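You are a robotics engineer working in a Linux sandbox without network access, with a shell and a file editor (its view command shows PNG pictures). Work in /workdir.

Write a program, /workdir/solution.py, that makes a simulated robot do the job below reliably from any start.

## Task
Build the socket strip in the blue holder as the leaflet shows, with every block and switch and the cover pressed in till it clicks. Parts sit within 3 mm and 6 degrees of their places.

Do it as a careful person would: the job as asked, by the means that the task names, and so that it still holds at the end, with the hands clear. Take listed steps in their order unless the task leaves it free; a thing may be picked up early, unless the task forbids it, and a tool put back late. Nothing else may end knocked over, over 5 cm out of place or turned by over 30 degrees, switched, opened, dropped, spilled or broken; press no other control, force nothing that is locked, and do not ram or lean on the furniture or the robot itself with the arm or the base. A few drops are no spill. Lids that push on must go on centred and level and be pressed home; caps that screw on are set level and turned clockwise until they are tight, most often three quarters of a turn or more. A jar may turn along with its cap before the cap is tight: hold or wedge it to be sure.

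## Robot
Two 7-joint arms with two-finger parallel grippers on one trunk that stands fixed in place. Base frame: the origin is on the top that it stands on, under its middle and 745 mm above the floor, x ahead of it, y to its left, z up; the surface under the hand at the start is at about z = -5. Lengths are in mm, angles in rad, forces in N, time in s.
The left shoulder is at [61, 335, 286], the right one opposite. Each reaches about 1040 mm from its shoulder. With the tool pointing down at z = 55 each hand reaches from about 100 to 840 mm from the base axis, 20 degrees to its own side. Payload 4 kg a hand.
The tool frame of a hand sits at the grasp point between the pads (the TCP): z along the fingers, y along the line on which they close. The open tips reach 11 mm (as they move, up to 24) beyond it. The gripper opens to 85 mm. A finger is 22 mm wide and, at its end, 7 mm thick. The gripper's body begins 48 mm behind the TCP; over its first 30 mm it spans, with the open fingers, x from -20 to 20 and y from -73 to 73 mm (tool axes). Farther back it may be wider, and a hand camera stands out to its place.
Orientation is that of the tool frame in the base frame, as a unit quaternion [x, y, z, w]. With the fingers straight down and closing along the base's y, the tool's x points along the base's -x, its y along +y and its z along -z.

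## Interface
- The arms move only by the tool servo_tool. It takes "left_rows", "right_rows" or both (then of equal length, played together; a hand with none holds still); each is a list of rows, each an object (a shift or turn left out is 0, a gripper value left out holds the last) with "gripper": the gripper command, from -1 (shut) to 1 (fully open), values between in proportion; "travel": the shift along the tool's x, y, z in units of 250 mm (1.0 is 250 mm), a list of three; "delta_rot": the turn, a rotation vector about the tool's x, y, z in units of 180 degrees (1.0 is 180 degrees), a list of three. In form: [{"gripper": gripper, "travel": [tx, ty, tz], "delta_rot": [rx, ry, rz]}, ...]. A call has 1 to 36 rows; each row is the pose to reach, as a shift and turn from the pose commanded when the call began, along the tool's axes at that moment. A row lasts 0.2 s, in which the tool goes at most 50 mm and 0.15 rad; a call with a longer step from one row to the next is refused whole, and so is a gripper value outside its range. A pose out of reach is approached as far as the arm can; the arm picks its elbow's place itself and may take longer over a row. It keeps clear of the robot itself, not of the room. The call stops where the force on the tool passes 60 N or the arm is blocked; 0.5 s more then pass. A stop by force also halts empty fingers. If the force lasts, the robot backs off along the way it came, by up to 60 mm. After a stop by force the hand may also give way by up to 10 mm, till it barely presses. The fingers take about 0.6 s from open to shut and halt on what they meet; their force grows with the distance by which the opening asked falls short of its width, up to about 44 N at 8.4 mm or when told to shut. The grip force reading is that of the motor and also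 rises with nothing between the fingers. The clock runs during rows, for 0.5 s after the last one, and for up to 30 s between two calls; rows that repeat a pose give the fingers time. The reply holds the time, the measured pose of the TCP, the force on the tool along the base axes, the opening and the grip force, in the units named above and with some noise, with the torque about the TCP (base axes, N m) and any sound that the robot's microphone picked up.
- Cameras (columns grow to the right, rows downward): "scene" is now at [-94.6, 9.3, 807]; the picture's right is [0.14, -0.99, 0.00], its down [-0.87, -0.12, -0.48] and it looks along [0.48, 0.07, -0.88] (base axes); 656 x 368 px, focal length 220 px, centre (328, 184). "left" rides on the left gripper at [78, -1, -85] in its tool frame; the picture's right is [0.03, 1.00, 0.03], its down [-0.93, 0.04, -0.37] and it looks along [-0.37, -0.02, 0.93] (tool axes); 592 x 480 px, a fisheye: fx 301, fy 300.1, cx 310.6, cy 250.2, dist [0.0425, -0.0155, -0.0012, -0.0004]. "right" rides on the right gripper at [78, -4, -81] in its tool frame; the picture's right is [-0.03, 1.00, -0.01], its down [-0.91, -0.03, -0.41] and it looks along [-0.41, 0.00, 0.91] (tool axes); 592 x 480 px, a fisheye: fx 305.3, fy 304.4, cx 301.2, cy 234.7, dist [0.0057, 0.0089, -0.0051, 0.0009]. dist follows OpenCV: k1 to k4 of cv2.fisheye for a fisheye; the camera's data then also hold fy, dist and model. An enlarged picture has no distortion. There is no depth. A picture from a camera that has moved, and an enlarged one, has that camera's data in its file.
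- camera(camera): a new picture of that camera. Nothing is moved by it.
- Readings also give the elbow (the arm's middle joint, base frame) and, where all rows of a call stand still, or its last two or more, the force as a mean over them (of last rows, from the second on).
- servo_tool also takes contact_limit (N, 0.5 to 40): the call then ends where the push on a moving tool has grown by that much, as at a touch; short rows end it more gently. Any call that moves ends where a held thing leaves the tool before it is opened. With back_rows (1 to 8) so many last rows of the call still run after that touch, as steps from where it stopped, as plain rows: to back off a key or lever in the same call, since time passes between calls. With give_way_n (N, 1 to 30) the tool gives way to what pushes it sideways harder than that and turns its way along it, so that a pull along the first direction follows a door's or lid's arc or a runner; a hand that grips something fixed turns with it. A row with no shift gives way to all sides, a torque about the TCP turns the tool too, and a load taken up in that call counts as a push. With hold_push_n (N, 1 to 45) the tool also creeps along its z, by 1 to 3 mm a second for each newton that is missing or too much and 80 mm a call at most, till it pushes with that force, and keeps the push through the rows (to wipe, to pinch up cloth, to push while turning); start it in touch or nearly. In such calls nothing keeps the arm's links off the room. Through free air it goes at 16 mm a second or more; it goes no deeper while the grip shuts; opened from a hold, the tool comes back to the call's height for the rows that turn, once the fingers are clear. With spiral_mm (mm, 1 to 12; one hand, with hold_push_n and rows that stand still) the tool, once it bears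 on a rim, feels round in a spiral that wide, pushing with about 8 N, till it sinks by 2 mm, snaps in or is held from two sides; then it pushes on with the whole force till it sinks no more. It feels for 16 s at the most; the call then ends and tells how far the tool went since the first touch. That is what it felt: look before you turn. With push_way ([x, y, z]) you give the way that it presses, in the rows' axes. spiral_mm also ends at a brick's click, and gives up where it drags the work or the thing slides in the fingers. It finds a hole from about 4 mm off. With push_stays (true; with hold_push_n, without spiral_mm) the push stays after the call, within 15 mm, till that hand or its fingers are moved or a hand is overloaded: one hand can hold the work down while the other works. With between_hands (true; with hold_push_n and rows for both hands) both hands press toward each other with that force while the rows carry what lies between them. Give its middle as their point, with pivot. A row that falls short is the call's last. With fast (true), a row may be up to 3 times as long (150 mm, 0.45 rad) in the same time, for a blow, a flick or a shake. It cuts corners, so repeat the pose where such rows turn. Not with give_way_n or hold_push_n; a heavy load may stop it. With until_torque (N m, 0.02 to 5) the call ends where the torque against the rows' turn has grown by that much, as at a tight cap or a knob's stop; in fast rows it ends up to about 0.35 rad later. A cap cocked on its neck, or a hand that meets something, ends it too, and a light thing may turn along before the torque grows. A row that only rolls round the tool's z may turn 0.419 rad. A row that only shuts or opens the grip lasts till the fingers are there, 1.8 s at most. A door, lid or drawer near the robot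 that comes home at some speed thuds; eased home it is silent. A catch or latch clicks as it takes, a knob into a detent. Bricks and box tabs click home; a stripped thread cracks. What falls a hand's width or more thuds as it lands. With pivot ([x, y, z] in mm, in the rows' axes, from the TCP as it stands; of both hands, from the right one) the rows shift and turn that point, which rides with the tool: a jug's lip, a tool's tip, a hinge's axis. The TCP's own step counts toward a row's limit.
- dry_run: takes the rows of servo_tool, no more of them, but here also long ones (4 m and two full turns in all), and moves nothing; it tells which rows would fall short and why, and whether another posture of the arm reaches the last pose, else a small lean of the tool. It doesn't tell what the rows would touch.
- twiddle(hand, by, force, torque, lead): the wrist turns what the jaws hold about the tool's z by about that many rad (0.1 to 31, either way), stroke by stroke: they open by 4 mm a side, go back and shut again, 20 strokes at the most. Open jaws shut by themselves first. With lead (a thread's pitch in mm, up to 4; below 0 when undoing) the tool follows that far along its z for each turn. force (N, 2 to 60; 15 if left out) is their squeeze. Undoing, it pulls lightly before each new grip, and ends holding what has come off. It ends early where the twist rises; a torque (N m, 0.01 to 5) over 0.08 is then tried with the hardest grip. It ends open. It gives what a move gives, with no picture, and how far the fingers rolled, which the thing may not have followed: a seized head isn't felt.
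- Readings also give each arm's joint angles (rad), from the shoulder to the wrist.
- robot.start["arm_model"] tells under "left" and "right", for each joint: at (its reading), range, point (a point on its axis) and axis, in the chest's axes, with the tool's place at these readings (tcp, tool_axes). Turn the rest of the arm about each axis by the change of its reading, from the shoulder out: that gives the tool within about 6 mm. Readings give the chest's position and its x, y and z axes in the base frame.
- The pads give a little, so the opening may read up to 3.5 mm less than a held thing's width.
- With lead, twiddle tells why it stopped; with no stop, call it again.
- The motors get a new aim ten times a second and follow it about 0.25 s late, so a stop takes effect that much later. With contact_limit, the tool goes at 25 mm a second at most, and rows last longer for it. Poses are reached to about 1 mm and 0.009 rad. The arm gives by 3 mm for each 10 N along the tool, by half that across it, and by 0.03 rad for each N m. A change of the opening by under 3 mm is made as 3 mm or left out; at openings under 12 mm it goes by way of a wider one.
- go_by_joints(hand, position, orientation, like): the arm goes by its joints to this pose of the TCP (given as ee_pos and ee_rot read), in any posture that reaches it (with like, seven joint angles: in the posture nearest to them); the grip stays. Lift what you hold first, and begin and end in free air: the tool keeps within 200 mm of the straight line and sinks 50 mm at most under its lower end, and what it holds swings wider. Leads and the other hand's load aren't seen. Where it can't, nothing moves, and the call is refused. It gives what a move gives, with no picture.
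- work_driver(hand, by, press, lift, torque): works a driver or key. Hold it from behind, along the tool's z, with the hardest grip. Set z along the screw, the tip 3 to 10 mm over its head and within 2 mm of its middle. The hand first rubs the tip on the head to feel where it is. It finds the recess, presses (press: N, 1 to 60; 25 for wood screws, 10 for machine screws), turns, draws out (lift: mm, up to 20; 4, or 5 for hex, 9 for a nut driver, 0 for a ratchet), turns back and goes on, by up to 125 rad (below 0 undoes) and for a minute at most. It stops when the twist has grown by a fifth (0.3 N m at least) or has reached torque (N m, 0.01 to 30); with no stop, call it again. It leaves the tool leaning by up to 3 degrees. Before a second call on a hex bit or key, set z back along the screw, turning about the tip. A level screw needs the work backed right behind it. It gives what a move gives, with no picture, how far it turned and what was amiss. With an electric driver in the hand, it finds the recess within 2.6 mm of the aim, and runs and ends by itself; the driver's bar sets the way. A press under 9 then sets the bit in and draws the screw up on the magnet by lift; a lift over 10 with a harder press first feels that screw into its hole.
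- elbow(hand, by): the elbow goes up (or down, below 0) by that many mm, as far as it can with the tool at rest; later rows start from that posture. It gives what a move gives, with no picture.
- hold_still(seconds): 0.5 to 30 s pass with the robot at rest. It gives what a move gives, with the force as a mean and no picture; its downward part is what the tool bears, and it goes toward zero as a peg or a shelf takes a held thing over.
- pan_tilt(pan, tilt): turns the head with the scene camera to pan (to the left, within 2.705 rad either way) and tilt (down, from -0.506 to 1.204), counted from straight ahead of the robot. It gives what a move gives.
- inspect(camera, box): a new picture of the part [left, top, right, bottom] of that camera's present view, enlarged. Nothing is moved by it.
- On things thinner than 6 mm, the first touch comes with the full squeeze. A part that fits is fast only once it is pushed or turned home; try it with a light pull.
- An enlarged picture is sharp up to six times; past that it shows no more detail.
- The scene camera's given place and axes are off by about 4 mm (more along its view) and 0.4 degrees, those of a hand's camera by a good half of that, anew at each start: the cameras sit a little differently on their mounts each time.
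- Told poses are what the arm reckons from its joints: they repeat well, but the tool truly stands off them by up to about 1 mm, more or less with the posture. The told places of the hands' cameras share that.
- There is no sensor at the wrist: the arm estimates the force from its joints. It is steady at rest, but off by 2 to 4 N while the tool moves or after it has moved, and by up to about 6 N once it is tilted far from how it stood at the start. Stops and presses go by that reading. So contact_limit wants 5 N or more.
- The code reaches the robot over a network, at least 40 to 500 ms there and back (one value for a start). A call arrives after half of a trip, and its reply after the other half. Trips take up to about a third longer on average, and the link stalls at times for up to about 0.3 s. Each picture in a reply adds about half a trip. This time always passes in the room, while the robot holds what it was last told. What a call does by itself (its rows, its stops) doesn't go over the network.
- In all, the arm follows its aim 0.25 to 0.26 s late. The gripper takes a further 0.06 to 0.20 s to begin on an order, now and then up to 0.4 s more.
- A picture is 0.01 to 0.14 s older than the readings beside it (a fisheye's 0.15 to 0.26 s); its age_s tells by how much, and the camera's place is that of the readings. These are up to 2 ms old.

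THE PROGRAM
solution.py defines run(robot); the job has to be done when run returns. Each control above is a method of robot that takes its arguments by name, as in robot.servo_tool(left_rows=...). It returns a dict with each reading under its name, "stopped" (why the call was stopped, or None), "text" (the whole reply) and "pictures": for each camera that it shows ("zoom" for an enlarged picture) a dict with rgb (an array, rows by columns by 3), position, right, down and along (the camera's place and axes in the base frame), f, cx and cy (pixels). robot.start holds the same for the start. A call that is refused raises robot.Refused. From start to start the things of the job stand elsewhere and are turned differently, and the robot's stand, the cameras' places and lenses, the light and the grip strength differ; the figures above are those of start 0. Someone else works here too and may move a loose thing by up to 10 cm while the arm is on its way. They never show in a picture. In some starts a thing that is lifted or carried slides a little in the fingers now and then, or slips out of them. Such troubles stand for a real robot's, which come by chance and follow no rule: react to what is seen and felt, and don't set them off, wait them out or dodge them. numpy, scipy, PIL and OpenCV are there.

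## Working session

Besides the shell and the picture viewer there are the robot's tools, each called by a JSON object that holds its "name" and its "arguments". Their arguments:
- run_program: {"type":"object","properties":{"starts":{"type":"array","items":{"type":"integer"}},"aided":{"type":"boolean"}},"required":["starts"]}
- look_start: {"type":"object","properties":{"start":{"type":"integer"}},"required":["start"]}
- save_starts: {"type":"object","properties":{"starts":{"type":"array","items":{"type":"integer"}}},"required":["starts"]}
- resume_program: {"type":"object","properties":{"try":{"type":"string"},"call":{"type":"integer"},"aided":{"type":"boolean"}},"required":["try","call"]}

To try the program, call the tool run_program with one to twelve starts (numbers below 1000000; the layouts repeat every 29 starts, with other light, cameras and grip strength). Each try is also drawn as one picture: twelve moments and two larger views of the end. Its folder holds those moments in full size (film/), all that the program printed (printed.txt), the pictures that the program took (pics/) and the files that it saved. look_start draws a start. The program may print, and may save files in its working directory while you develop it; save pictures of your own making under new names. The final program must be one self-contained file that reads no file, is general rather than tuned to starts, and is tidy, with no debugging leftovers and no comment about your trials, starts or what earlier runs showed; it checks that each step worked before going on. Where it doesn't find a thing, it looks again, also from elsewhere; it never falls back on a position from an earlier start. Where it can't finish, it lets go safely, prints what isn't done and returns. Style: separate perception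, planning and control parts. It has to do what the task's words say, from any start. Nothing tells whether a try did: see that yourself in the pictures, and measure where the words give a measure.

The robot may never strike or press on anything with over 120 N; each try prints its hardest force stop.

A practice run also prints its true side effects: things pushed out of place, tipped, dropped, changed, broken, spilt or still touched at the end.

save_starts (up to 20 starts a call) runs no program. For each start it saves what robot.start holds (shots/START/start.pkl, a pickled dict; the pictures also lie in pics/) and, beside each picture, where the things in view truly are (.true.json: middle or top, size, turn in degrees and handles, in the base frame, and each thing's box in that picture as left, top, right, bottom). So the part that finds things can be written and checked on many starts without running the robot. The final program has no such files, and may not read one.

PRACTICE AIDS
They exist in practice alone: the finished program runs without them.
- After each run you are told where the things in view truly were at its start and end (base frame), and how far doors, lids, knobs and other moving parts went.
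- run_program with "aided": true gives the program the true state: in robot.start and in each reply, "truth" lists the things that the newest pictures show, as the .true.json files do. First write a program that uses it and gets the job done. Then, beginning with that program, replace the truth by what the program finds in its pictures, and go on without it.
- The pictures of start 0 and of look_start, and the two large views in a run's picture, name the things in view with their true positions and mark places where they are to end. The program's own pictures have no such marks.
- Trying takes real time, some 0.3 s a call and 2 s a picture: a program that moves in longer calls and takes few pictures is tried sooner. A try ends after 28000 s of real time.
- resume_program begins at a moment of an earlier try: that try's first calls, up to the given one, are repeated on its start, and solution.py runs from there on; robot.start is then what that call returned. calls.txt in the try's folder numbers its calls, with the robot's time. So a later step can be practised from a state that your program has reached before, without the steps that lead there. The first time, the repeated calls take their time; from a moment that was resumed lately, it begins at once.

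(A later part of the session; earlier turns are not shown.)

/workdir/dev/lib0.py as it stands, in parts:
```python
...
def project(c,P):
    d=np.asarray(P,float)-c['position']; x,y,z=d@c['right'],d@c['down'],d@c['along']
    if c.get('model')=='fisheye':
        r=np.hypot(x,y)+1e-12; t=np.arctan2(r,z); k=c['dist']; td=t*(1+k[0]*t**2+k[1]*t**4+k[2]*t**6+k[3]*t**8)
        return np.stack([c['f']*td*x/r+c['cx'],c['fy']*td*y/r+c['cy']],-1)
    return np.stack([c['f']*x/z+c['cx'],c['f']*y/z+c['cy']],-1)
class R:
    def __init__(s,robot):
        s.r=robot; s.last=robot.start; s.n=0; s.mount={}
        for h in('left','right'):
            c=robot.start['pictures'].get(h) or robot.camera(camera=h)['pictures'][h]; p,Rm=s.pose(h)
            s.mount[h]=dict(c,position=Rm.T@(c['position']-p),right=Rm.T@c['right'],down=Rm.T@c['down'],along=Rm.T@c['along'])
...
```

View /tmp/m.png

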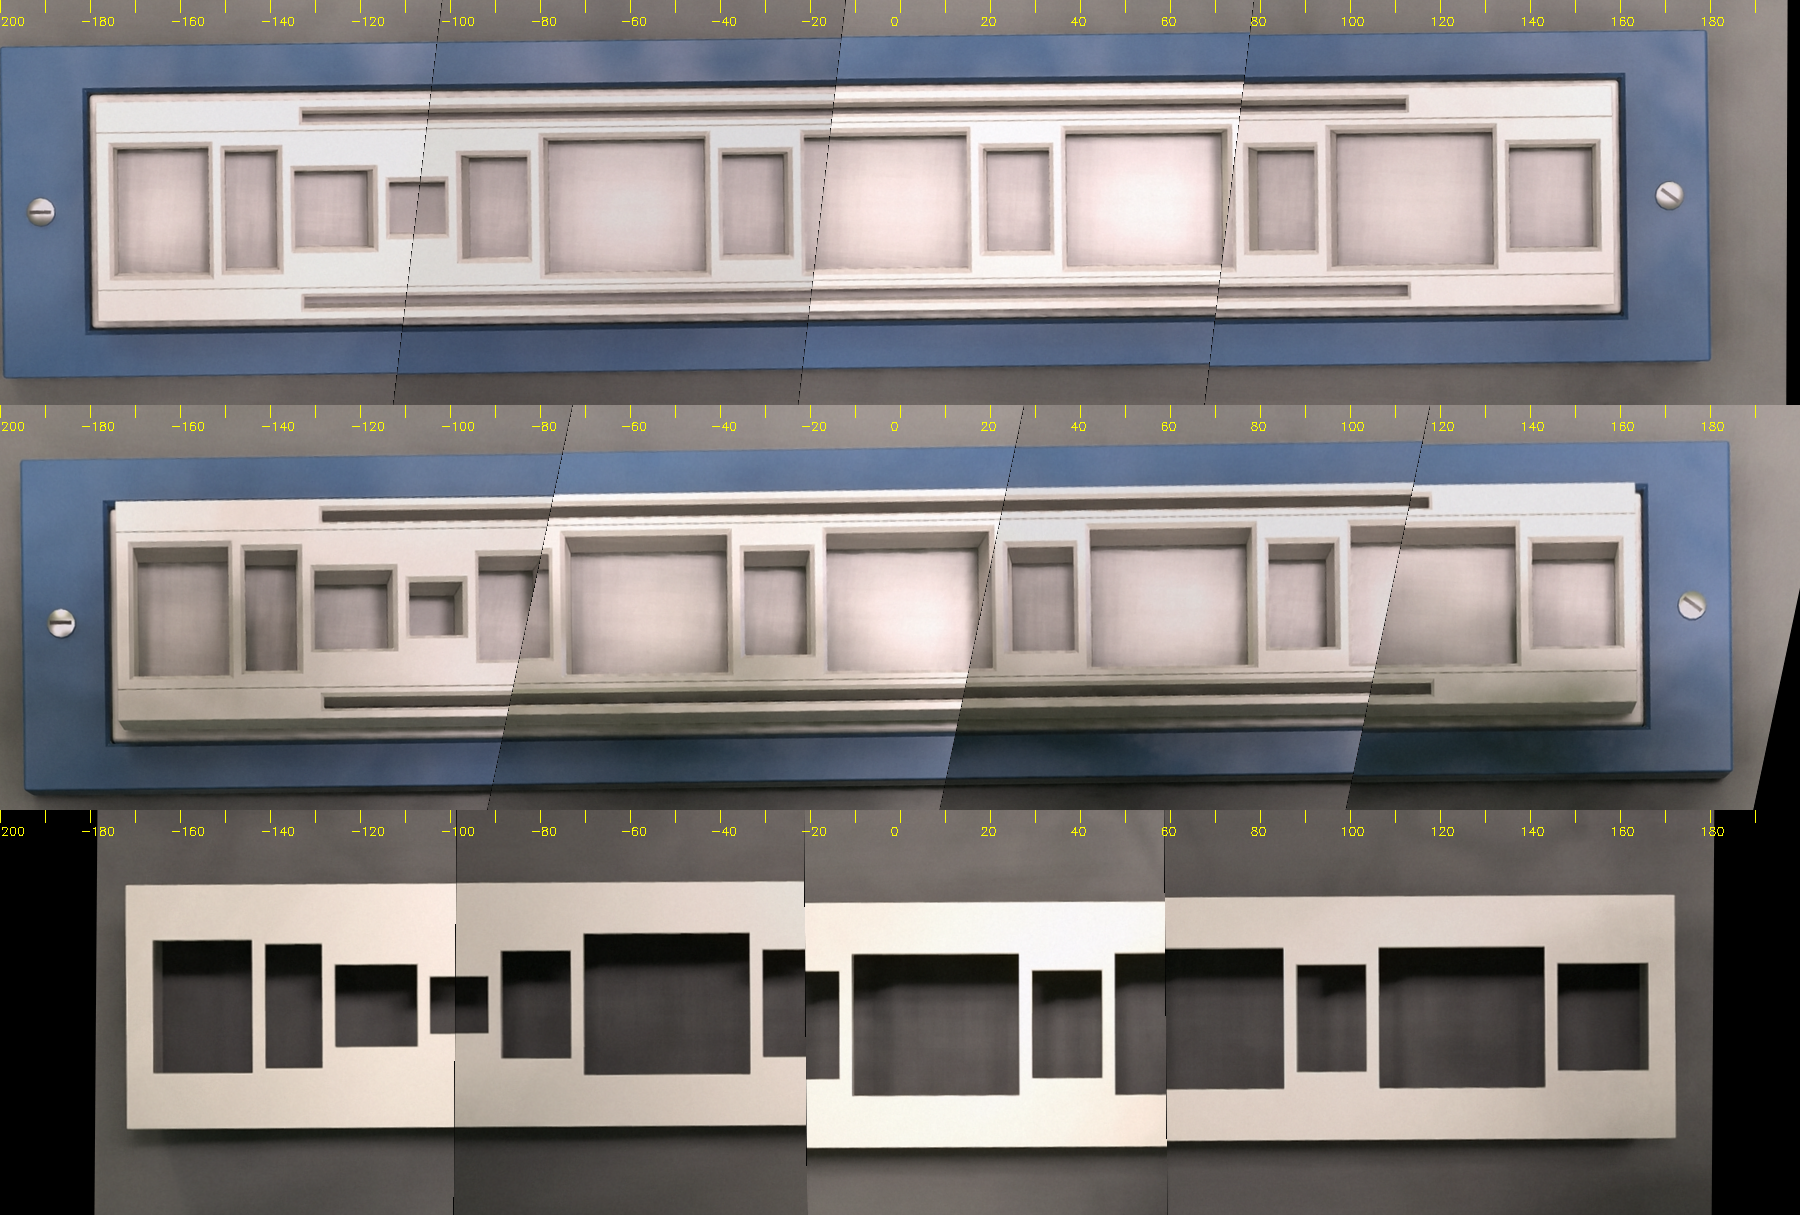

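```bash
cd /workdir; mkdir -p src; cat > src/10_geometry.py <<'E'
# ======================================================================
# Geometry
# ======================================================================

EX, EY, EZ = np.eye(3)


def unit(v):
    v = np.asarray(v, float)
    return v / (np.linalg.norm(v, axis=-1, keepdims=True) + 1e-12)


def turn(rotvec):
    return cv2.Rodrigues(np.asarray(rotvec, float))[0]


def rotvec_of(matrix):
    return Rotation.from_matrix(matrix).as_rotvec()


def heading(v):
    return np.arctan2(v[1], v[0])


class Pose:
    """A rigid frame: origin p, axes in the columns of R."""

    def __init__(self, p=(0, 0, 0), R=np.eye(3)):
        self.p, self.R = np.array(p, float), np.array(R, float)

    def __matmul__(self, other):
        return Pose(self.p + self.R @ other.p, self.R @ other.R)

    def __call__(self, points):
        return np.asarray(points, float) @ self.R.T + self.p

    def local(self, points):
        return (np.asarray(points, float) - self.p) @ self.R

    def inverse(self):
        return Pose(-self.R.T @ self.p, self.R.T)

    def moved(self, shift):
        return Pose(self.p + shift, self.R)

    def raised(self, height):
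        return self.moved(EZ * height)

    def turned(self, rotvec, about=None):
        about = self.p if about is None else about
        R = turn(rotvec)
        return Pose(about + R @ (self.p - about), R @ self.R)

    def nudged(self, x):
        """Shifted by x[:3] and turned by x[3:6], both in its own axes."""
        return self @ Pose(x[:3], turn(x[3:6]))

    def towards(self, other, share):
        step = self.inverse() @ other
        return self @ Pose(step.p * share, turn(rotvec_of(step.R) * share))

    def gap(self, other):
        """Distance and angle to another pose."""
        return np.linalg.norm(other.p - self.p), np.linalg.norm(rotvec_of(self.R.T @ other.R))


class Box:
    """A solid box round the origin of a pose."""

    def __init__(self, pose, half):
        self.pose, self.half = pose, np.array(half, float)

    @classmethod
    def between(cls, frame, low, high):
        low, high = np.array(low, float), np.array(high, float)
        return cls(frame @ Pose((low + high) / 2), np.abs(high - low) / 2)

    def grown(self, margin):
        return Box(self.pose, self.half + margin)

    def placed(self, frame):
        return Box(frame @ self.pose, self.half)

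    def corners(self):
        return self.pose(np.array(list(product((-1, 1), repeat=3))) * self.half)

    def surface(self, step):
        axes = [np.linspace(-h, h, int(np.ceil(2 * h / step)) + 1) for h in self.half]
        grid = np.stack(np.meshgrid(*axes), -1).reshape(-1, 3)
        return self.pose(grid[(np.abs(grid) > self.half - 1e-6).any(1)])

    def distance(self, points):
        d = np.abs(self.pose.local(points)) - self.half
        return np.linalg.norm(np.maximum(d, 0), axis=-1) + np.minimum(d.max(-1), 0)

    def hides(self, eye, points):
        start = self.pose.local(eye)
        way = self.pose.local(points) - start + 1e-9
        a, b = (-self.half - start) / way, (self.half - start) / way
        enter, leave = np.minimum(a, b).max(-1), np.maximum(a, b).min(-1)
        return (enter < leave) & (enter < 1) & (leave > 0)


E
cat > src/00_head.py <<'E'
"""Builds the socket strip in the blue holder as its leaflet shows."""

from itertools import permutations, product

import cv2
import numpy as np
from scipy.spatial.transform import Rotation

E
cat > src/30_vision.py <<'E'
# ======================================================================
# Perception: pictures and edge fitting
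# ======================================================================

class View:
    """A picture with the pose of its camera (x right, y down, z along) and the boxes that block it."""

    def __init__(self, picture, camera=None, blockers=()):
        self.camera = camera or self.told_pose(picture)
        self.blockers = list(blockers)
        self.f = np.array([picture["f"], picture.get("fy", picture["f"])], float)
        self.centre = np.array([picture["cx"], picture["cy"]], float) - 0.5
        self.dist = picture.get("dist") if picture.get("model") == "fisheye" else None
        self.rgb = np.asarray(picture["rgb"], np.float32)
        self.size = np.array(self.rgb.shape[1::-1])

    @staticmethod
    def told_pose(picture):
        u, _, vt = np.linalg.svd(np.array([picture[k] for k in ("right", "down", "along")]).T)
        return Pose(picture["position"], u @ vt)

    def project(self, points):
        local = self.camera.local(points)
        if self.dist is None:
            return local[..., :2] / np.maximum(local[..., 2:], 1.0) * self.f + self.centre
        radius = np.linalg.norm(local[..., :2], axis=-1, keepdims=True) + 1e-9
        angle = np.arctan2(radius, local[..., 2:])
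        bent = angle * (1 + sum(k * np.minimum(angle, 1.3) ** (2 * i + 2) for i, k in enumerate(self.dist)))
        return local[..., :2] / radius * bent * self.f + self.centre

    def on_level(self, pixels, z):
        """Where the rays of these (undistorted) pixels meet the height z."""
        flat = (np.asarray(pixels, float) - self.centre) / self.f
        rays = np.concatenate([flat, np.ones_like(flat[..., :1])], -1) @ self.camera.R.T
        return self.camera.p + rays * (z - self.camera.p[2]) / np.minimum(rays[..., 2:], -1e-3)

    def density(self, point):
        """Pixels to a millimetre at this point."""
        return self.f[0] / max(self.camera.local(point)[2], 1.0)

    def shows(self, points, border=2):
        pixels = self.project(points)
        seen = ((pixels >= border) & (pixels <= self.size - 1 - border)).all(-1)
        for box in self.blockers:
            seen &= ~box.hides(self.camera.p, points)
        return seen

    def colours(self, points):
        return sample(self.rgb, self.project(points))


def sample(image, pixels):
    grid = np.asarray(pixels, np.float32).reshape(len(pixels), -1, 2)
    values = cv2.remap(image, grid, None, cv2.INTER_LINEAR, borderMode=cv2.BORDER_REPLICATE)
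    return values.reshape(np.shape(pixels)[:-1] + image.shape[2:])


class Edges:
    """Points along the edges of a model. Each has its edge's direction, the normals of the two faces
    that meet there and, where that is known, the direction in which the brighter side lies."""

    def __init__(self, rows=np.zeros((0, 5, 3))):
        self.rows = rows
        self.points, self.tangents, self.face_a, self.face_b, self.bright = rows.transpose(1, 0, 2)

    @classmethod
    def line(cls, a, b, step, faces=(EZ, EZ), bright=(0, 0, 0)):
        a, b = np.array(a, float), np.array(b, float)
        count = max(1, int(round(np.linalg.norm(b - a) / step)))
        rows = np.tile(np.array([a, unit(b - a), *faces, bright], float), (count, 1, 1))
        rows[:, 0] += (np.arange(count)[:, None] + 0.5) / count * (b - a)
        return cls(rows)

    @classmethod
    def rectangle(cls, centre, half, step, bright=0):
        """A level rectangle; bright is 1 where the outside is the brighter side, -1 for the inside."""
        sides = []
        for out, along in ((EX, EY), (-EX, EY), (EY, EX), (-EY, EX)):
            middle = np.array(centre, float) + out * abs(out[:2] @ half)
            arm = along * abs(along[:2] @ half)
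            sides.append(cls.line(middle - arm, middle + arm, step, bright=out * bright))
        return cls.join(sides)

    @classmethod
    def join(cls, many):
        return cls(np.concatenate([edges.rows for edges in many]))

    def __getitem__(self, which):
        return Edges(self.rows[which])

    def __len__(self):
        return len(self.rows)

    def facing(self, eye):
        """Cosines between the two faces' normals and the line of sight."""
        sight = unit(eye - self.points)
        return (sight * self.face_a).sum(1), (sight * self.face_b).sum(1)

    def seen_in(self, view, pose):
        front = np.maximum(*self.facing(pose.local(view.camera.p))) > 0
        return self[front & view.shows(pose(self.points))]

    def pictured(self, view, pose):
        """Pixels and unit normals in the picture; the normals point to the brighter side."""
        pixels = view.project(pose(self.points))
        along = unit(view.project(pose(self.points + 0.5 * self.tangents)) - pixels)
        normals = along[:, ::-1] * [1, -1]
        side = ((view.project(pose(self.points + 0.5 * self.bright)) - pixels) * normals).sum(1)
        return pixels, normals * np.where(side < 0, -1, 1)[:, None]


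def match_edges(view, edges, pose, reach):
    """For each model point the sharp edge that crosses its normal within reach (mm):
    its pixel, the normal and a weight from 0 (none found) to 1."""
    pixels, normals = edges.pictured(view, pose)
    span = max(2.0, reach * view.density(pose(edges.points.mean(0))))
    steps = np.arange(-int(span) - 5, int(span) + 6)
    line = pixels[:, None] + steps[None, :, None] * normals[:, None]
    sideways = (normals[:, ::-1] * [1, -1])[:, None]
    profile = sum(sample(view.rgb, line + k * sideways) for k in (-2, -1, 0, 1, 2)) / 5
    profile = np.log(profile + 40)
    slope = profile[:, 2:] - profile[:, :-2]
    sharp = slope[:, 3:-3] - (slope[:, :-6] + slope[:, 6:]) / 2
    slope = slope[:, 3:-3]
    strength = np.maximum((sharp * unit(slope)).sum(-1), 0)
    strength = np.minimum(strength, np.linalg.norm(slope, axis=-1))
    strength[edges.bright.any(1)[:, None] & (slope.sum(-1) < 0)] = 0
    before, here, after = strength[:, :-2], strength[:, 1:-1], strength[:, 2:]
    steps = steps[5:-5]
    clear = here ** 2 / (here ** 2 + 0.06 ** 2) * ((here >= before) & (here > after))
    rows = np.arange(len(pixels))
    best = (clear * here ** 0.25 * np.exp(-0.7 * (steps / span) ** 2)).argmax(1)
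    a, b, c = before[rows, best], here[rows, best], after[rows, best]
    offset = steps[best] + np.clip((a - c) / (2 * (a - 2 * b + c) - 1e-9), -0.5, 0.5)
    return pixels + offset[:, None] * normals, normals, clear[rows, best]


def fit_edges(views, model, place, spread, reaches):
    """Robust fit of a model to the edges in several views.

    model(i, x) gives the visible edges for view i with their pose, place(i, x, points) puts model
    points into the world. The parameters x have zero mean and this spread. Returns x and the share
    of the model's points that lie on an edge."""
    spread = np.maximum(np.array(spread, float), 1e-6)
    x, share = np.zeros(len(spread)), 0.0
    for reach in reaches:
        matches = []
        for i, view in enumerate(views):
            edges, pose = model(i, x)
            if len(edges):
                moved = Edges(edges.rows.copy())
                moved.points[:] = pose.local(place(i, x, edges.points))
                density = view.density(pose(edges.points.mean(0)))
                matches.append((i, edges.points, max(0.7, 0.25 * reach * density),
                                *match_edges(view, moved, pose, reach)))
        if not matches:
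            return x, 0.0

        def misses(at):
            return np.concatenate([((views[i].project(place(i, at, points)) - found) * normals).sum(1) / slack
                                   for i, points, slack, found, normals, _ in matches])

        clear = np.concatenate([match[-1] for match in matches])
        miss = misses(x)
        slopes = np.stack([(misses(x + 0.01 * step) - miss) / 0.01 for step in np.diag(spread)], 1)
        change = np.zeros(len(x))
        for loosen in (4, 2, 1, 1, 1):
            weight = clear / (1 + ((miss + slopes @ change) / loosen) ** 2) ** 2
            weighted = slopes.T * weight
            change = -np.linalg.solve(weighted @ slopes + np.eye(len(x)), weighted @ miss + x / spread)
        x = x + change * spread
        share = float(np.mean(clear * (np.abs(misses(x)) < 1.5)))
    return x, share


def fit_pose(views, shape, pose, spread, reaches):
    """Refines the pose of a shape; the spread is along and about the shape's own axes."""
    def model(i, x):
        return shape.edges_in(views[i], pose.nudged(x)), pose.nudged(x)

    x, share = fit_edges(views, model, lambda i, x, points: pose.nudged(x)(points), spread, reaches)
    return pose.nudged(x), share


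E
cat > dev/common.py <<'E'
import glob,pickle,json,sys,os,time
_src=''.join(open(f).read() for f in sorted(glob.glob('/workdir/src/*.py')))
open('/tmp/whole.py','w').write(_src)
exec(compile(_src,'/tmp/whole.py','exec'))
np.set_printoptions(precision=2,suppress=True,linewidth=170)
def L(f): 
    p=pickle.load(open(f,'rb'))['pictures']; return p.get('zoom') or list(p.values())[0]
def draw(img,view,pts,col=(0,255,0),r=1):
    for u,v in view.project(pts): 
        if abs(u)<5000 and abs(v)<5000: cv2.circle(img,(int(round(u*8)),int(round(v*8))),int(r*8),col,-1,cv2.LINE_AA,3)
    return img
def img(view): return np.ascontiguousarray(view.rgb.clip(0,255).astype(np.uint8))
def mont(ims,n,out='/tmp/m.png',sc=1,names=None):
    H=max(i.shape[0] for i in ims); W=max(i.shape[1] for i in ims); t=[]
    for k,i in enumerate(ims):
        a=np.zeros((H,W,3),np.uint8); a[:i.shape[0],:i.shape[1]]=i if i.ndim==3 else i[...,None]
        a=cv2.resize(a,None,fx=sc,fy=sc,interpolation=cv2.INTER_AREA if sc<1 else cv2.INTER_CUBIC)
        if names: cv2.putText(a,str(names[k]),(3,14),0,0.45,(0,0,0),3);cv2.putText(a,str(names[k]),(3,14),0,0.45,(255,255,0),1)
        t.append(a)
    while len(t)%n: t.append(t[0]*0)
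    cv2.imwrite(out,np.vstack([np.hstack(t[i:i+n]) for i in range(0,len(t),n)])[...,::-1])
E
cat > dev/meas_base.py <<'E'
exec(open('/workdir/dev/common.py').read())
fs=[f'runs/006_start0/{n}.pkl' for n in 'top0 top1 top2 top3 far0 far1 near0'.split()]+[f'runs/007_start0/top{i}.pkl' for i in range(4)]
views=[View(L(f)) for f in fs]
sz=[(22,30),(12,28),(18,18),(12,12)]+[(15,24),(38,32)]*4+[(20,24)]
P0=dict(s=(0.94,0.01),gap=(4.6,.2),mx=(1.3,.3),my=(1.3,.3),dl=(179.5,1),dw=(26,1),hl=(201.5,1),hw=(39,1),hz=(-11,2),sy=(22,.5),sw=(2.1,.3),sx=(0,.5),sl=(131,.5),fz=(-10,1),fm=(0.3,0.01),tz=(-18,1))
names=list(P0); p0=np.array([P0[k][0] for k in names])
def shape(p):
    g=dict(zip(names,p)); E=[]; tot=sum(a for a,b in sz)+12*g['gap']; x=-tot/2
    def rect(c,h,n,b):
        e=Edges.rectangle((0,0,0),np.array(n,float),2,b); e.rows[:,0]=e.rows[:,0]*[h[0]/n[0],h[1]/n[1],1]+c; return e
    for a,b in sz:
        E.append(rect((x+a/2,0,0),(a/2+g['mx'],b/2+g['my']),(a//2,b//2),1))
        for sg in(1,-1):
            n=unit([0,-sg,-0.25]); e=Edges.line((-5,0,0),(5,0,0),1,(n,n),(0,-sg,0)); e.rows[:,0]+=[x+a/2,sg*(b/2+g['fm']),g['fz']]; E.append(e)
        x+=a+g['gap']
    E.append(rect((0,0,0),(g['dl'],g['dw']),(100,20),-1)); E.append(rect((0,0,g['hz']),(g['hl'],g['hw']),(100,30),0))
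    for sg in(1,-1):
        E.append(rect((g['sx'],sg*g['sy'],0),(g['sl'],g['sw']),(80,4),1))
        n=unit([0,sg,-0.3]); e=Edges.line((-190,0,0),(190,0,0),4,(n,n)); e.rows[:,0]+=[0,sg*g['hw'],g['tz']]; E.append(e)
    e=Edges.join(E); e.rows[:,0]*=g['s']; return e
base=Pose([272,382.5,12],turn(EZ*np.radians(-92.2)))
N=len(names); nv=len(views)
def err(i,x):
    c=views[i].camera; return c@(c.nudged(x[N+4:N+10]).nudged(x[N+10+6*i:N+16+6*i])).inverse()
def pose(i,x): return err(i,x)@base.nudged([*x[N:N+3],0,0,x[N+3]])
sel={}; cache={}
def sh(x):
    k=x[:N].tobytes()
    if k not in cache: cache[k]=shape(p0+x[:N])
    return cache[k]
def model(i,x):
    e=sh(x); P=pose(i,x); sel[i]=(np.maximum(*e.facing(P.local(views[i].camera.p)))>0)&views[i].shows(P(e.points)); return e[sel[i]],P
def place(i,x,pts): return pose(i,x)(sh(x).points[sel[i]])
sp=[P0[k][1] for k in names]+[3,3,3,.02]+[3,3,3,.004,.004,.004]+[.03,.03,.03,.0001,.0001,.0001]*nv
x,share=fit_edges(views,model,place,sp,[4,4,3,2,1.5,1,1,.6,.4,.4])
print(share,{k:round(v,3) for k,v in zip(names,(p0+x[:N]).tolist())}); print(base.nudged([*x[N:N+3],0,0,x[N+3]]).p,x[N+4:N+7],np.degrees(x[N+7:N+10])); print(x[N+10:].reshape(-1,6)*[1,1,1,57,57,57])
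mont([draw(img(views[i]),views[i],place(i,x,0),r=0.7) for i in(4,5,6)],3)
E
python3 dev/meas_base.py
```

```text
0.7921539015705147 {'s': 0.938, 'gap': 4.606, 'mx': 0.347, 'my': 0.333, 'dl': 181.366, 'dw': 26.02, 'hl': 204.75, 'hw': 40.818, 'hz': -8.23, 'sy': 22.237, 'sw': 1.344, 'sx': -0.013, 'sl': 130.739, 'fz': -10.934, 'fm': 0.298, 'tz': -19.07}
[271.32 382.8   10.95] [-2.03 -1.29 -0.93] [-0.09 -0.14  0.05]
[[-0.01 -0.2  -0.03  0.03 -0.   -0.  ]
 [-0.04  0.16  0.03 -0.02 -0.01  0.  ]
 [ 0.07  0.09  0.01 -0.01  0.01  0.  ]
 [ 0.17  0.1   0.01 -0.01  0.02  0.  ]
 [-0.06  0.09  0.05 -0.01 -0.01  0.  ]
 [-0.07 -0.17 -0.02  0.03 -0.01 -0.  ]
 [-0.01 -0.1  -0.03  0.01 -0.    0.  ]
 [ 0.08  0.08  0.   -0.01  0.01  0.01]
 [-0.03 -0.06  0.01  0.01 -0.   -0.01]
 [-0.04 -0.12 -0.03  0.02 -0.   -0.01]
 [-0.05  0.14 -0.   -0.02 -0.01 -0.  ]]
```

View /tmp/m.png

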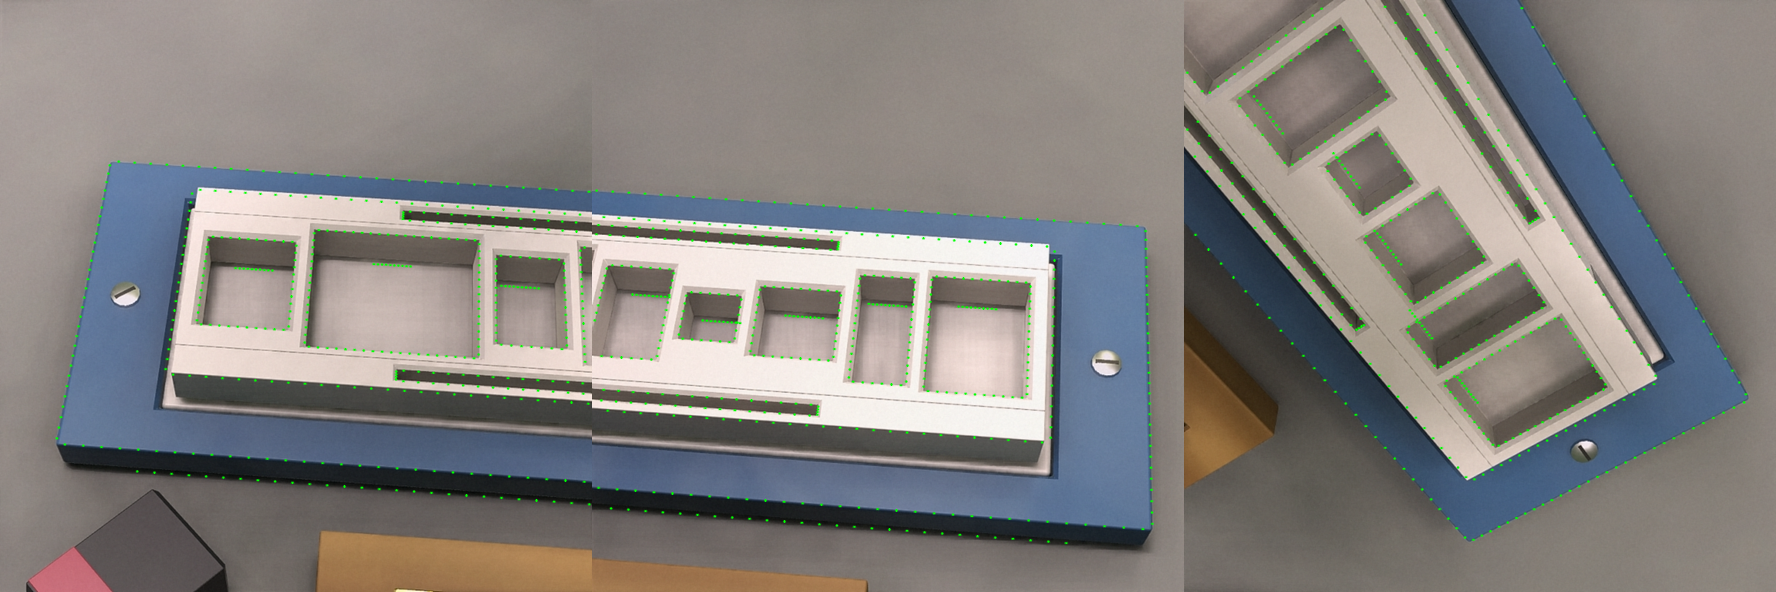

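```bash
cd /workdir; python3 - <<'E'
s=open('dev/meas_base.py').read()
s=s.replace("mx=(1.3,.3),my=(1.3,.3),dl=(179.5,1),dw=(26,1),hl=(201.5,1),hw=(39,1),hz=(-11,2),sy=(22,.5),sw=(2.1,.3),sx=(0,.5),sl=(131,.5),fz=(-10,1),fm=(0.3,0.01),tz=(-18,1)","mx=(1.45,.3),my=(1.45,.3),ix=(.3,.1),iz=(-1.1,.3),sc=(.7,.2),scz=(-.7,.3),dl=(179.8,.3),dw=(26,1),hl=(204.7,1),hw=(40.8,1),hz=(-9.2,2),sy=(22.2,.5),sw=(2.0,.3),sx=(0,.5),sl=(131.3,.5),fz=(-12,1),fm=(0.3,0.01),tz=(-18,.3)")
s=s.replace("        for sg in(1,-1):\n            n=","        E.append(rect((x+a/2,0,g['iz']),(a/2+g['ix'],b/2+g['ix']),(a//2,b//2),1))\n        for sg in(1,-1):\n            n=")
s=s.replace("(80,4),1))","(80,4),1)); E.append(rect((g['sx'],sg*g['sy'],g['scz']),(g['sl']-g['sc'],g['sw']-g['sc']),(80,4),1))")
s=s.replace("views=[View(L(f)) for f in fs]","views=[View(L(f)) for f in fs]\nfor v in views: v.camera=v.camera.nudged([-2.03,-1.29,-0.93,*np.radians([-.09,-.14,.05])])")
s=s.replace("[272,382.5,12]","[271.3,382.8,11.9]").replace("[4,4,3,2,1.5,1,1,.6,.4,.4]","[.6,.6,.5,.5,.4,.4,.3,.3]").replace("s=(0.94,","s=(0.938,")
s=s.replace("mont([draw(img(views[i]),views[i],place(i,x,0),r=0.7) for i in(4,5,6)],3)","mont([draw(img(views[i]),views[i],place(i,x,0),r=0.5)[150:560] for i in(4,5)],2,sc=1.5); print(np.degrees(x[N+3]))")
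open('dev/meas_base.py','w').write(s)
E
python3 dev/meas_base.py | grep -v "^ \["
cat > dev/meas.py <<'E'
exec(open('/workdir/dev/common.py').read())
def measure(fs,P0,shape,base,psp,reaches,he=[-2.03,-1.29,-0.93,*np.radians([-.09,-.14,.05])],vs=.03,sil=False):
    views=[View(L(f)) for f in fs]
    for v in views: v.camera=v.camera.nudged(he)
    names=list(P0); p0=np.array([P0[k][0] for k in names]); N=len(names)
    def pose(i,x):
        c=views[i].camera; return c@c.nudged([*x[N+6+3*i:N+9+3*i],0,0,0]).inverse()@base.nudged(x[N:N+6])
    sel={}; cache={}
    def sh(x):
        k=x[:N].tobytes()
        if k not in cache: cache[k]=shape(dict(zip(names,p0+x[:N])))
        return cache[k]
    def model(i,x):
        e=sh(x); P=pose(i,x); a,b=e.facing(P.local(views[i].camera.p)); sel[i]=(np.maximum(a,b)>0)&views[i].shows(P(e.points))
        return e[sel[i]],P
    def place(i,x,pts): return pose(i,x)(sh(x).points[sel[i]])
    x,share=fit_edges(views,model,place,[P0[k][1] for k in names]+psp+[vs]*3*len(views),reaches)
    B=base.nudged(x[N:N+6])
    print(round(share,2),{k:round(v,2 if k!='s' else 4) for k,v in zip(names,(p0+x[:N]).tolist())},B.p,np.degrees(x[N+3:N+6]))
    return [draw(img(v),v,place(i,x,0),r=0.7) for i,v in enumerate(views)],B
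def rect(c,h,n,b):
    e=Edges.rectangle((0,0,0),np.array(n,float),2,b); e.rows[:,0]=e.rows[:,0]*[h[0]/n[0],h[1]/n[1],1]+c; return e
def line(a,b,n,**k): return Edges.line(a,b,np.linalg.norm(np.subtract(a,b))/n,**k)
if __name__=='__main__':
  sz=[(22,30),(12,28),(18,18),(12,12)]+[(15,24),(38,32)]*4+[(20,24)]
  def cover(g):
    E=[]; x=-351.2/2
    for a,b in sz:
        E.append(rect((x+a/2,0,0),(a/2+g['mx'],b/2+g['my']),(a//2,b//2),1)); x+=a+4.6
    E.append(rect((0,0,0),(g['l'],g['w']),(100,20),-1)); e=Edges.join(E); e.rows[:,0]*=g['s']; return e
  measure([f'runs/007_start0/cover{i}.pkl' for i in range(4)]+['runs/006_start0/covern0.pkl'],dict(s=(.938,.01),mx=(.7,.2),my=(.7,.2),l=(182.6,1),w=(29,1)),cover,Pose([460,321,26],turn(EZ*np.radians(-88))),[2,2,2,0,0,.02],[2,1.5,1,.6,.4,.3])
  def block(g):
    E=[]; h=np.array([g['a'],g['b'],0])/2
    for sx,sy in product((1,-1),repeat=2): E.append(line(h*[sx,sy,0]+EZ*g['cbz'],h*[sx,sy,0]+EZ*(g['h']-g['ctz']),20,faces=(EX*sx,EY*sy)))
    for o,al in((EX,EY),(-EX,EY),(EY,EX),(-EY,EX)):
        for z,sg,c,cz in((0,-1,g['cb'],g['cbz']),(g['h'],1,g['ct'],g['ctz'])):
            n=unit(o*cz+EZ*sg*c)
            m=o*abs(o@h)+EZ*(z-sg*cz); r=al*abs(al@h); E.append(line(m-r,m+r,14,faces=(o,n)))
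            m=o*(abs(o@h)-c)+EZ*z; r=al*(abs(al@h)-c); E.append(line(m-r,m+r,14,faces=(EZ*sg,n)))
    if 'p0' in g:
      for sg in(1,-1):
        y=sg*(h[1]+.1); f=(EY*sg,EY*sg)
        for z in(g['p0'],g['p1']): E.append(line((-g['pw'],y,z),(g['pw'],y,z),6,faces=f))
        for x in(-g['pw'],g['pw']): E.append(line((x,y,g['p0']),(x,y,g['p1']),6,faces=f))
    if 'band' in g:
        for sg in (1,-1): E.append(line((sg*h[0],-h[1],g['band']),(sg*h[0],h[1],g['band']),14,faces=(EX*sg,EX*sg)))
    e=Edges.join(E); e.rows[:,0]-=EZ*17; e.rows[:,0]*=.938; return e
  ims=[]
  def lying(c,yaw,dz=0):
    z=turn(EZ*np.radians(yaw))[:,0]; return Pose(np.array(c)-z*dz,np.array([EZ,np.cross(z,EZ),z]).T)
  for n,fs,(a,b),B in[('fuse',[f'runs/005_start0/fuse{i}.pkl' for i in range(4)],(12,28),lying([393,150,0],86)),('charger',[f'runs/005_start0/charger{i}.pkl' for i in range(4)],(20,24),lying([222,77,4],33)),('outlet',[f'runs/005_start0/outlet{i}.pkl' for i in range(4)],(38,32),Pose([225,-19,11],turn(EZ*np.radians(-11)))),('red',[f'runs/005_start0/red{i}.pkl' for i in range(4)],(15,24),lying([334,207,2],-47,1.4)),('breaker',[f'runs/005_start0/overload{i}.pkl' for i in range(2)],(18,18),lying([470,101,3],-153,1.4))]:
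    P=dict(a=(a,.001),b=(b,.001),h=(34,.001),cb=(1.2,.001),cbz=(1.2,.001),ct=(1,.001),ctz=(1,.001))
    _,B=measure(fs,P,block,B,[2,2,2,.1,0.0,.0] if n!='outlet' else [2,2,2,0,0,.1],[3,2,1.5,1,.6],vs=.1)
    P={k:(v[0],.2) for k,v in P.items()}; P.update(p0=(8,1),p1=(19,1),pw=(3,.5))
    if n=='red': P['band']=(21,1)
    im,B=measure(fs,P,block,B,[2,2,2,.1,0.0,.0] if n!='outlet' else [2,2,2,0,0,.1],[1,.6,.4,.3,.3],vs=.1); ims.append(im[-1])
  mont(ims,5,'/tmp/m2.png',.65)
E
python3 dev/meas.py
```

```text
0.8069328896684512 {'s': 0.938, 'gap': 4.6, 'mx': 1.415, 'my': 1.412, 'ix': 0.348, 'iz': -0.971, 'sc': 0.96, 'scz': -0.76, 'dl': 179.724, 'dw': 26.052, 'hl': 204.689, 'hw': 40.772, 'hz': -9.061, 'sy': 22.21, 'sw': 2.303, 'sx': 0.002, 'sl': 131.672, 'fz': -11.753, 'fm': 0.297, 'tz': -17.882}
[271.36 382.82  11.81] [0.04 0.31 0.12] [ 0.08 -0.02 -0.01]
[[ 0.01 -0.22 -0.04  0.03  0.   -0.  ]
-0.16817660434743192
0.84 {'s': 0.9368, 'mx': 0.71, 'my': 0.76, 'l': 183.03, 'w': 29.13} [459.96 320.84  25.47] [ 0.    0.   -0.45]
0.75 {'a': 12.0, 'b': 28.0, 'h': 34.0, 'cb': 1.2, 'cbz': 1.2, 'ct': 1.0, 'ctz': 1.0} [392.57 149.3    0.04] [2.16 0.   0.  ]
0.84 {'a': 11.58, 'b': 28.02, 'h': 34.16, 'cb': 0.97, 'cbz': 1.01, 'ct': 0.93, 'ctz': 1.01, 'p0': 7.98, 'p1': 19.15, 'pw': 2.77} [392.71 149.35  -0.03] [-0.02 -0.   -0.  ]
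0.83 {'a': 20.0, 'b': 24.0, 'h': 34.0, 'cb': 1.2, 'cbz': 1.2, 'ct': 1.0, 'ctz': 1.0} [221.94  76.36   3.62] [-0.76 -0.   -0.  ]
0.86 {'a': 19.93, 'b': 23.94, 'h': 34.3, 'cb': 0.94, 'cbz': 1.05, 'ct': 1.27, 'ctz': 1.04, 'p0': 8.19, 'p1': 19.38, 'pw': 2.74} [221.95  76.37   3.41] [-0.15  0.   -0.  ]
0.84 {'a': 38.0, 'b': 32.0, 'h': 34.0, 'cb': 1.2, 'cbz': 1.2, 'ct': 1.0, 'ctz': 1.0} [224.55 -19.05  10.57] [-0.  -0.   0.4]
0.8 {'a': 38.17, 'b': 32.16, 'h': 34.18, 'cb': 1.2, 'cbz': 1.01, 'ct': 1.01, 'ctz': 1.09, 'p0': 7.87, 'p1': 19.2, 'pw': 3.02} [224.63 -19.08  10.15] [-0.    0.   -0.03]
0.77 {'a': 15.0, 'b': 24.0, 'h': 34.0, 'cb': 1.2, 'cbz': 1.2, 'ct': 1.0, 'ctz': 1.0} [332.61 207.93   1.11] [ 0.23 -0.   -0.  ]
0.84 {'a': 15.11, 'b': 24.06, 'h': 34.25, 'cb': 1.0, 'cbz': 1.02, 'ct': 1.01, 'ctz': 1.0, 'p0': 8.21, 'p1': 19.41, 'pw': 3.36, 'band': 21.18} [332.54 207.95   1.19] [-0.11  0.    0.  ]
0.81 {'a': 18.0, 'b': 18.0, 'h': 34.0, 'cb': 1.2, 'cbz': 1.2, 'ct': 1.0, 'ctz': 1.0} [470.58 101.64   3.49] [ 0.55 -0.    0.  ]
0.8 {'a': 17.83, 'b': 17.88, 'h': 34.03, 'cb': 0.84, 'cbz': 1.01, 'ct': 0.96, 'ctz': 1.05, 'p0': 7.67, 'p1': 19.24, 'pw': 3.33} [470.53 101.68   3.44] [-0.09 -0.    0.  ]
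```

View /tmp/m.png

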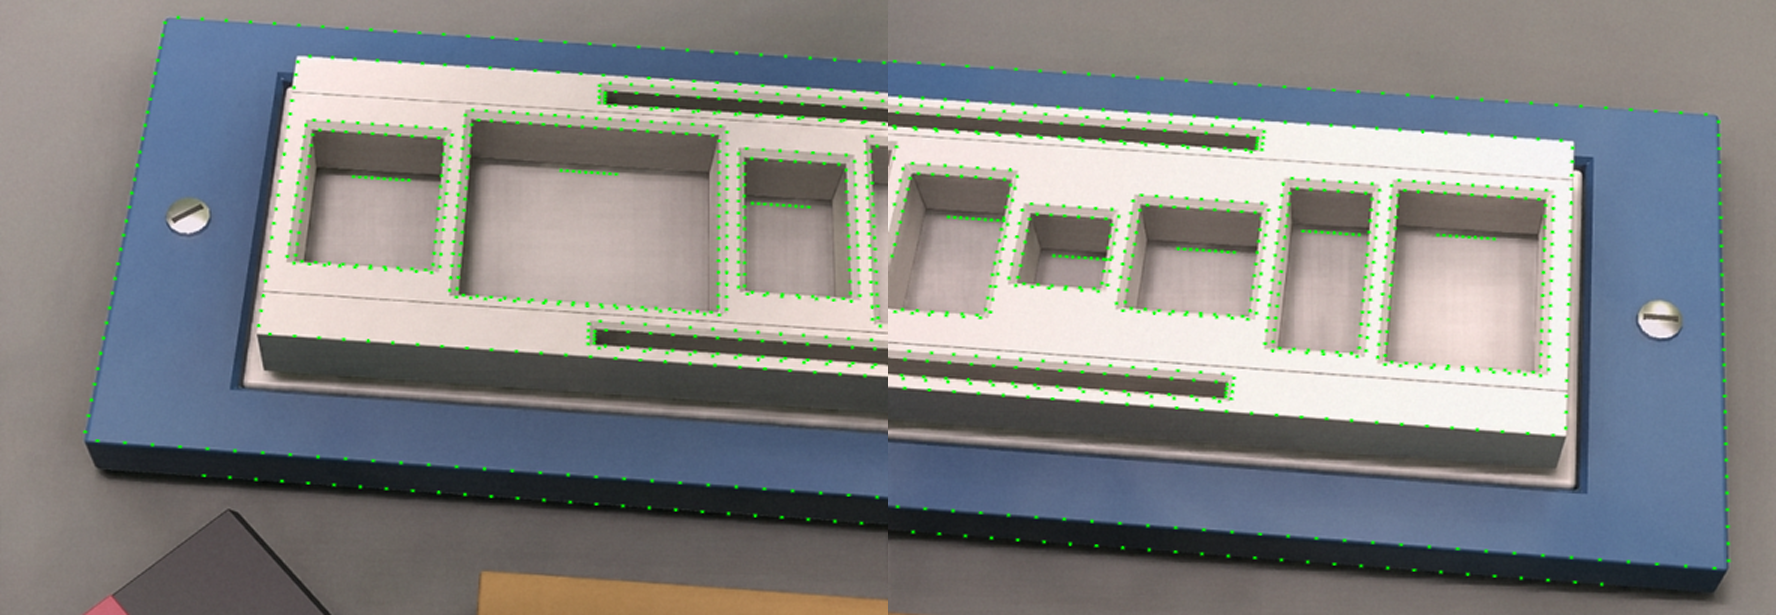

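View /tmp/m2.png

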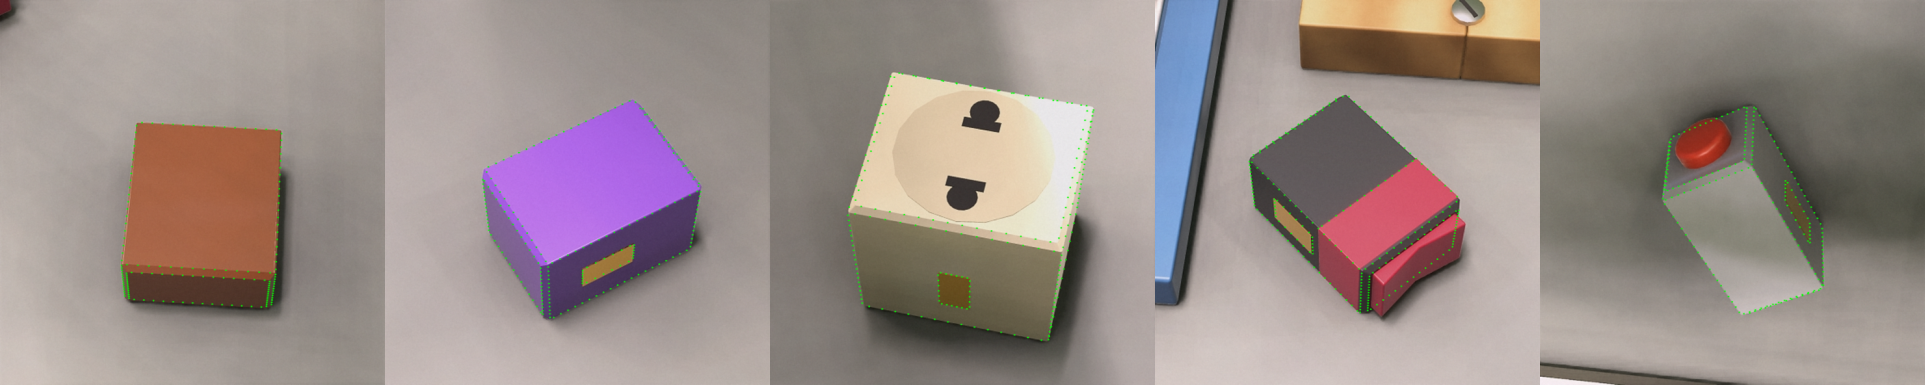

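```bash
cd /workdir; cat > dev/exp_base.py <<'E'
import pickle
DOWN=np.diag([-1.,1,-1])
def tip(w): return -32.8+np.sqrt(57.15**2-(w/2-5)**2)
def posture(h,T):
    sg=1 if h=='left' else -1
    w=T.p-309.5*T.R[:,2]-[60,330*sg,285.8]; d=np.linalg.norm(w); a,b=420.8,314.3
    az=np.arctan2(w[1],w[0]); q4=np.arccos(np.clip((d*d-a*a-b*b)/(2*a*b),-1,1))
    q2=np.arccos(w[2]/d)-np.arctan2(b*np.sin(q4),a+b*np.cos(q4))
    M=(Rotation.from_euler('ZY',[az,q2+q4]).as_matrix()).T@T.R@np.diag([-1,-1,1])
    q5,q6,q7=Rotation.from_matrix(M).as_euler('ZYZ')
    return [-sg*az,q2,0,q4,sg*q5,q6,sg*q7]
class A:
    def __init__(s,robot,h):
        s.r=robot; s.h=h; s.last=robot.start; s.aim=s.tool()
        s.pic=robot.camera(camera=h)['pictures'][h]; s.mount=s.aim.inverse()@View.told_pose(s.pic)
    def tool(s): return Pose(s.last[s.h+'_ee_pos'],Rotation.from_quat(s.last[s.h+'_ee_rot']).as_matrix())
    def show(s,tag):
        l=s.last; h=s.h
        ex={k:v for k,v in l.items() if not k.startswith(('left_','right_','chest','head','left joints','right joints')) and k not in('text','truth','pictures','time') and v is not None}
        print(tag,l['time'],'aim',s.aim.p.round(1),'off',(s.tool().p-s.aim.p).round(1),np.degrees(rotvec_of(s.tool().R@s.aim.R.T)).round(1),'F',l[h+'_wrist_force'],'w',l[h+'_width'],l[h+'_gripper_force'],ex or '')
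    def go(s,T):
        s.last=s.r.go_by_joints(hand=s.h,position=T.p.tolist(),orientation=Rotation.from_matrix(T.R).as_quat().tolist(),like=[float(x) for x in posture(s.h,T)]); s.aim=T; s.show('go')
    def move(s,T,step=20,tag='move',still=0,**kw):
        d,a=s.aim.gap(T); n=int(max(d/step,a/0.1))+1; t=Pose([0,0,20])
        rows=[]
        for i in range(n):
            x=s.aim.inverse()@(s.aim@t).towards(T@t,(i+1)/n)@t.inverse()
            rows.append(dict(travel=(x.p/250).tolist(),delta_rot=(rotvec_of(x.R)/np.pi).tolist()))
        s.last=s.r.servo_tool(**{s.h+'_rows':rows+rows[-1:]*still},**kw); s.aim=T; s.show(tag)
    def grip(s,w):
        s.last=s.r.servo_tool(**{s.h+'_rows':[dict(gripper=w/42.5-1)]}); s.show(f'grip {w}')
    def zoom(s,P,half,name):
        u,v=View(s.pic,s.tool()@s.mount).project(np.array(P,float))
        rep=s.r.inspect(camera=s.h,box=[int(max(0,u-half)),int(max(0,v-half)),int(min(592,u+half)),int(min(480,v+half))])
        rep['last']={k:v for k,v in s.last.items() if k!='pictures'}; rep['mount']=(s.mount.p,s.mount.R); pickle.dump(rep,open(name+'.pkl','wb')); cv2.imwrite(name+'.png',rep['pictures']['zoom']['rgb'][...,::-1]); return rep
def at(P,yaw,lean=0,w=0,back=0):
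    """tool with the point `back` behind its tips at P; camera toward yaw; lean>0 leans toward the camera"""
    R=turn(EZ*np.radians(yaw))@turn(EY*np.radians(lean))@np.diag([1.,-1,-1])
    return Pose(np.array(P,float)-R[:,2]*(tip(w)-back),R)
def truth(rep,name):
    print('   TRUTH',[(t['centre'],t['yaw'],t['tilt'],t['foot_top_z']) for t in rep.get('truth',[]) if name in t['name']])
S=.938; BASE=Pose([271.36,382.82,11.81],turn(EZ*np.radians(-92.37))); BY=-92.37; Z0=-5.2
sz=[(22,30),(12,28),(18,18),(12,12)]+[(15,24),(38,32)]*4+[(20,24)]
PX=np.cumsum([a+4.6 for a,b in sz])-np.array([a/2+4.6 for a,b in sz])-175.6
E
cat src/00* src/10* src/30* dev/exp_base.py > solution.py; cat >> solution.py <<'E'
def run(robot):
    R=A(robot,'right'); a=A(robot,'left')
    R.go(at([350,-350,250],90))
    a.go(at([300,60,150],0))
    for w in (85,70,55,40,25,14,0):
        a.grip(w); a.zoom(a.tool()([0,0,5]),135,f'fing{w}')
    a.move(at([300,60,Z0+6],0)); a.move(at([300,60,Z0-5],0),1,'touch',contact_limit=6)
    a.move(a.aim,still=2); a.move(a.aim.raised(10)); a.aim=a.tool()
    for lean in(-45,35):
        a.move(at([300,60,Z0+16],0,lean)); a.move(at([300,60,Z0-5],0,lean),1,'touch',contact_limit=6); a.move(a.aim.raised(10)); a.aim=a.tool()
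    a.move(a.aim.raised(60))
    for P,sg in(([342,380],-1),([374,379],1)):
        a.go(at([*P,50],-92)); a.grip(16); a.zoom([*P,17],150,f'rail{sg}')
        a.move(at([*P,17-7],-92),10); a.grip(0); a.move(a.aim.raised(40),10)
        T=at(BASE([0,sg*22.2*S,(20*S-7)]),BY); a.move(T.raised(25)); a.move(T.raised(4)); truth(a.zoom(T([0,0,30]),150,f'railheld{sg}'),'rail')
        for d in(0,2,4,7,10,11,12,13): a.move(T.raised(-d),1,f'in {d}',still=2)
        a.grip(14); a.move(a.aim.raised(50)); truth(a.zoom(T([0,0,30]),150,f'raildone{sg}'),'rail')
E
```

```text
(no output)
```

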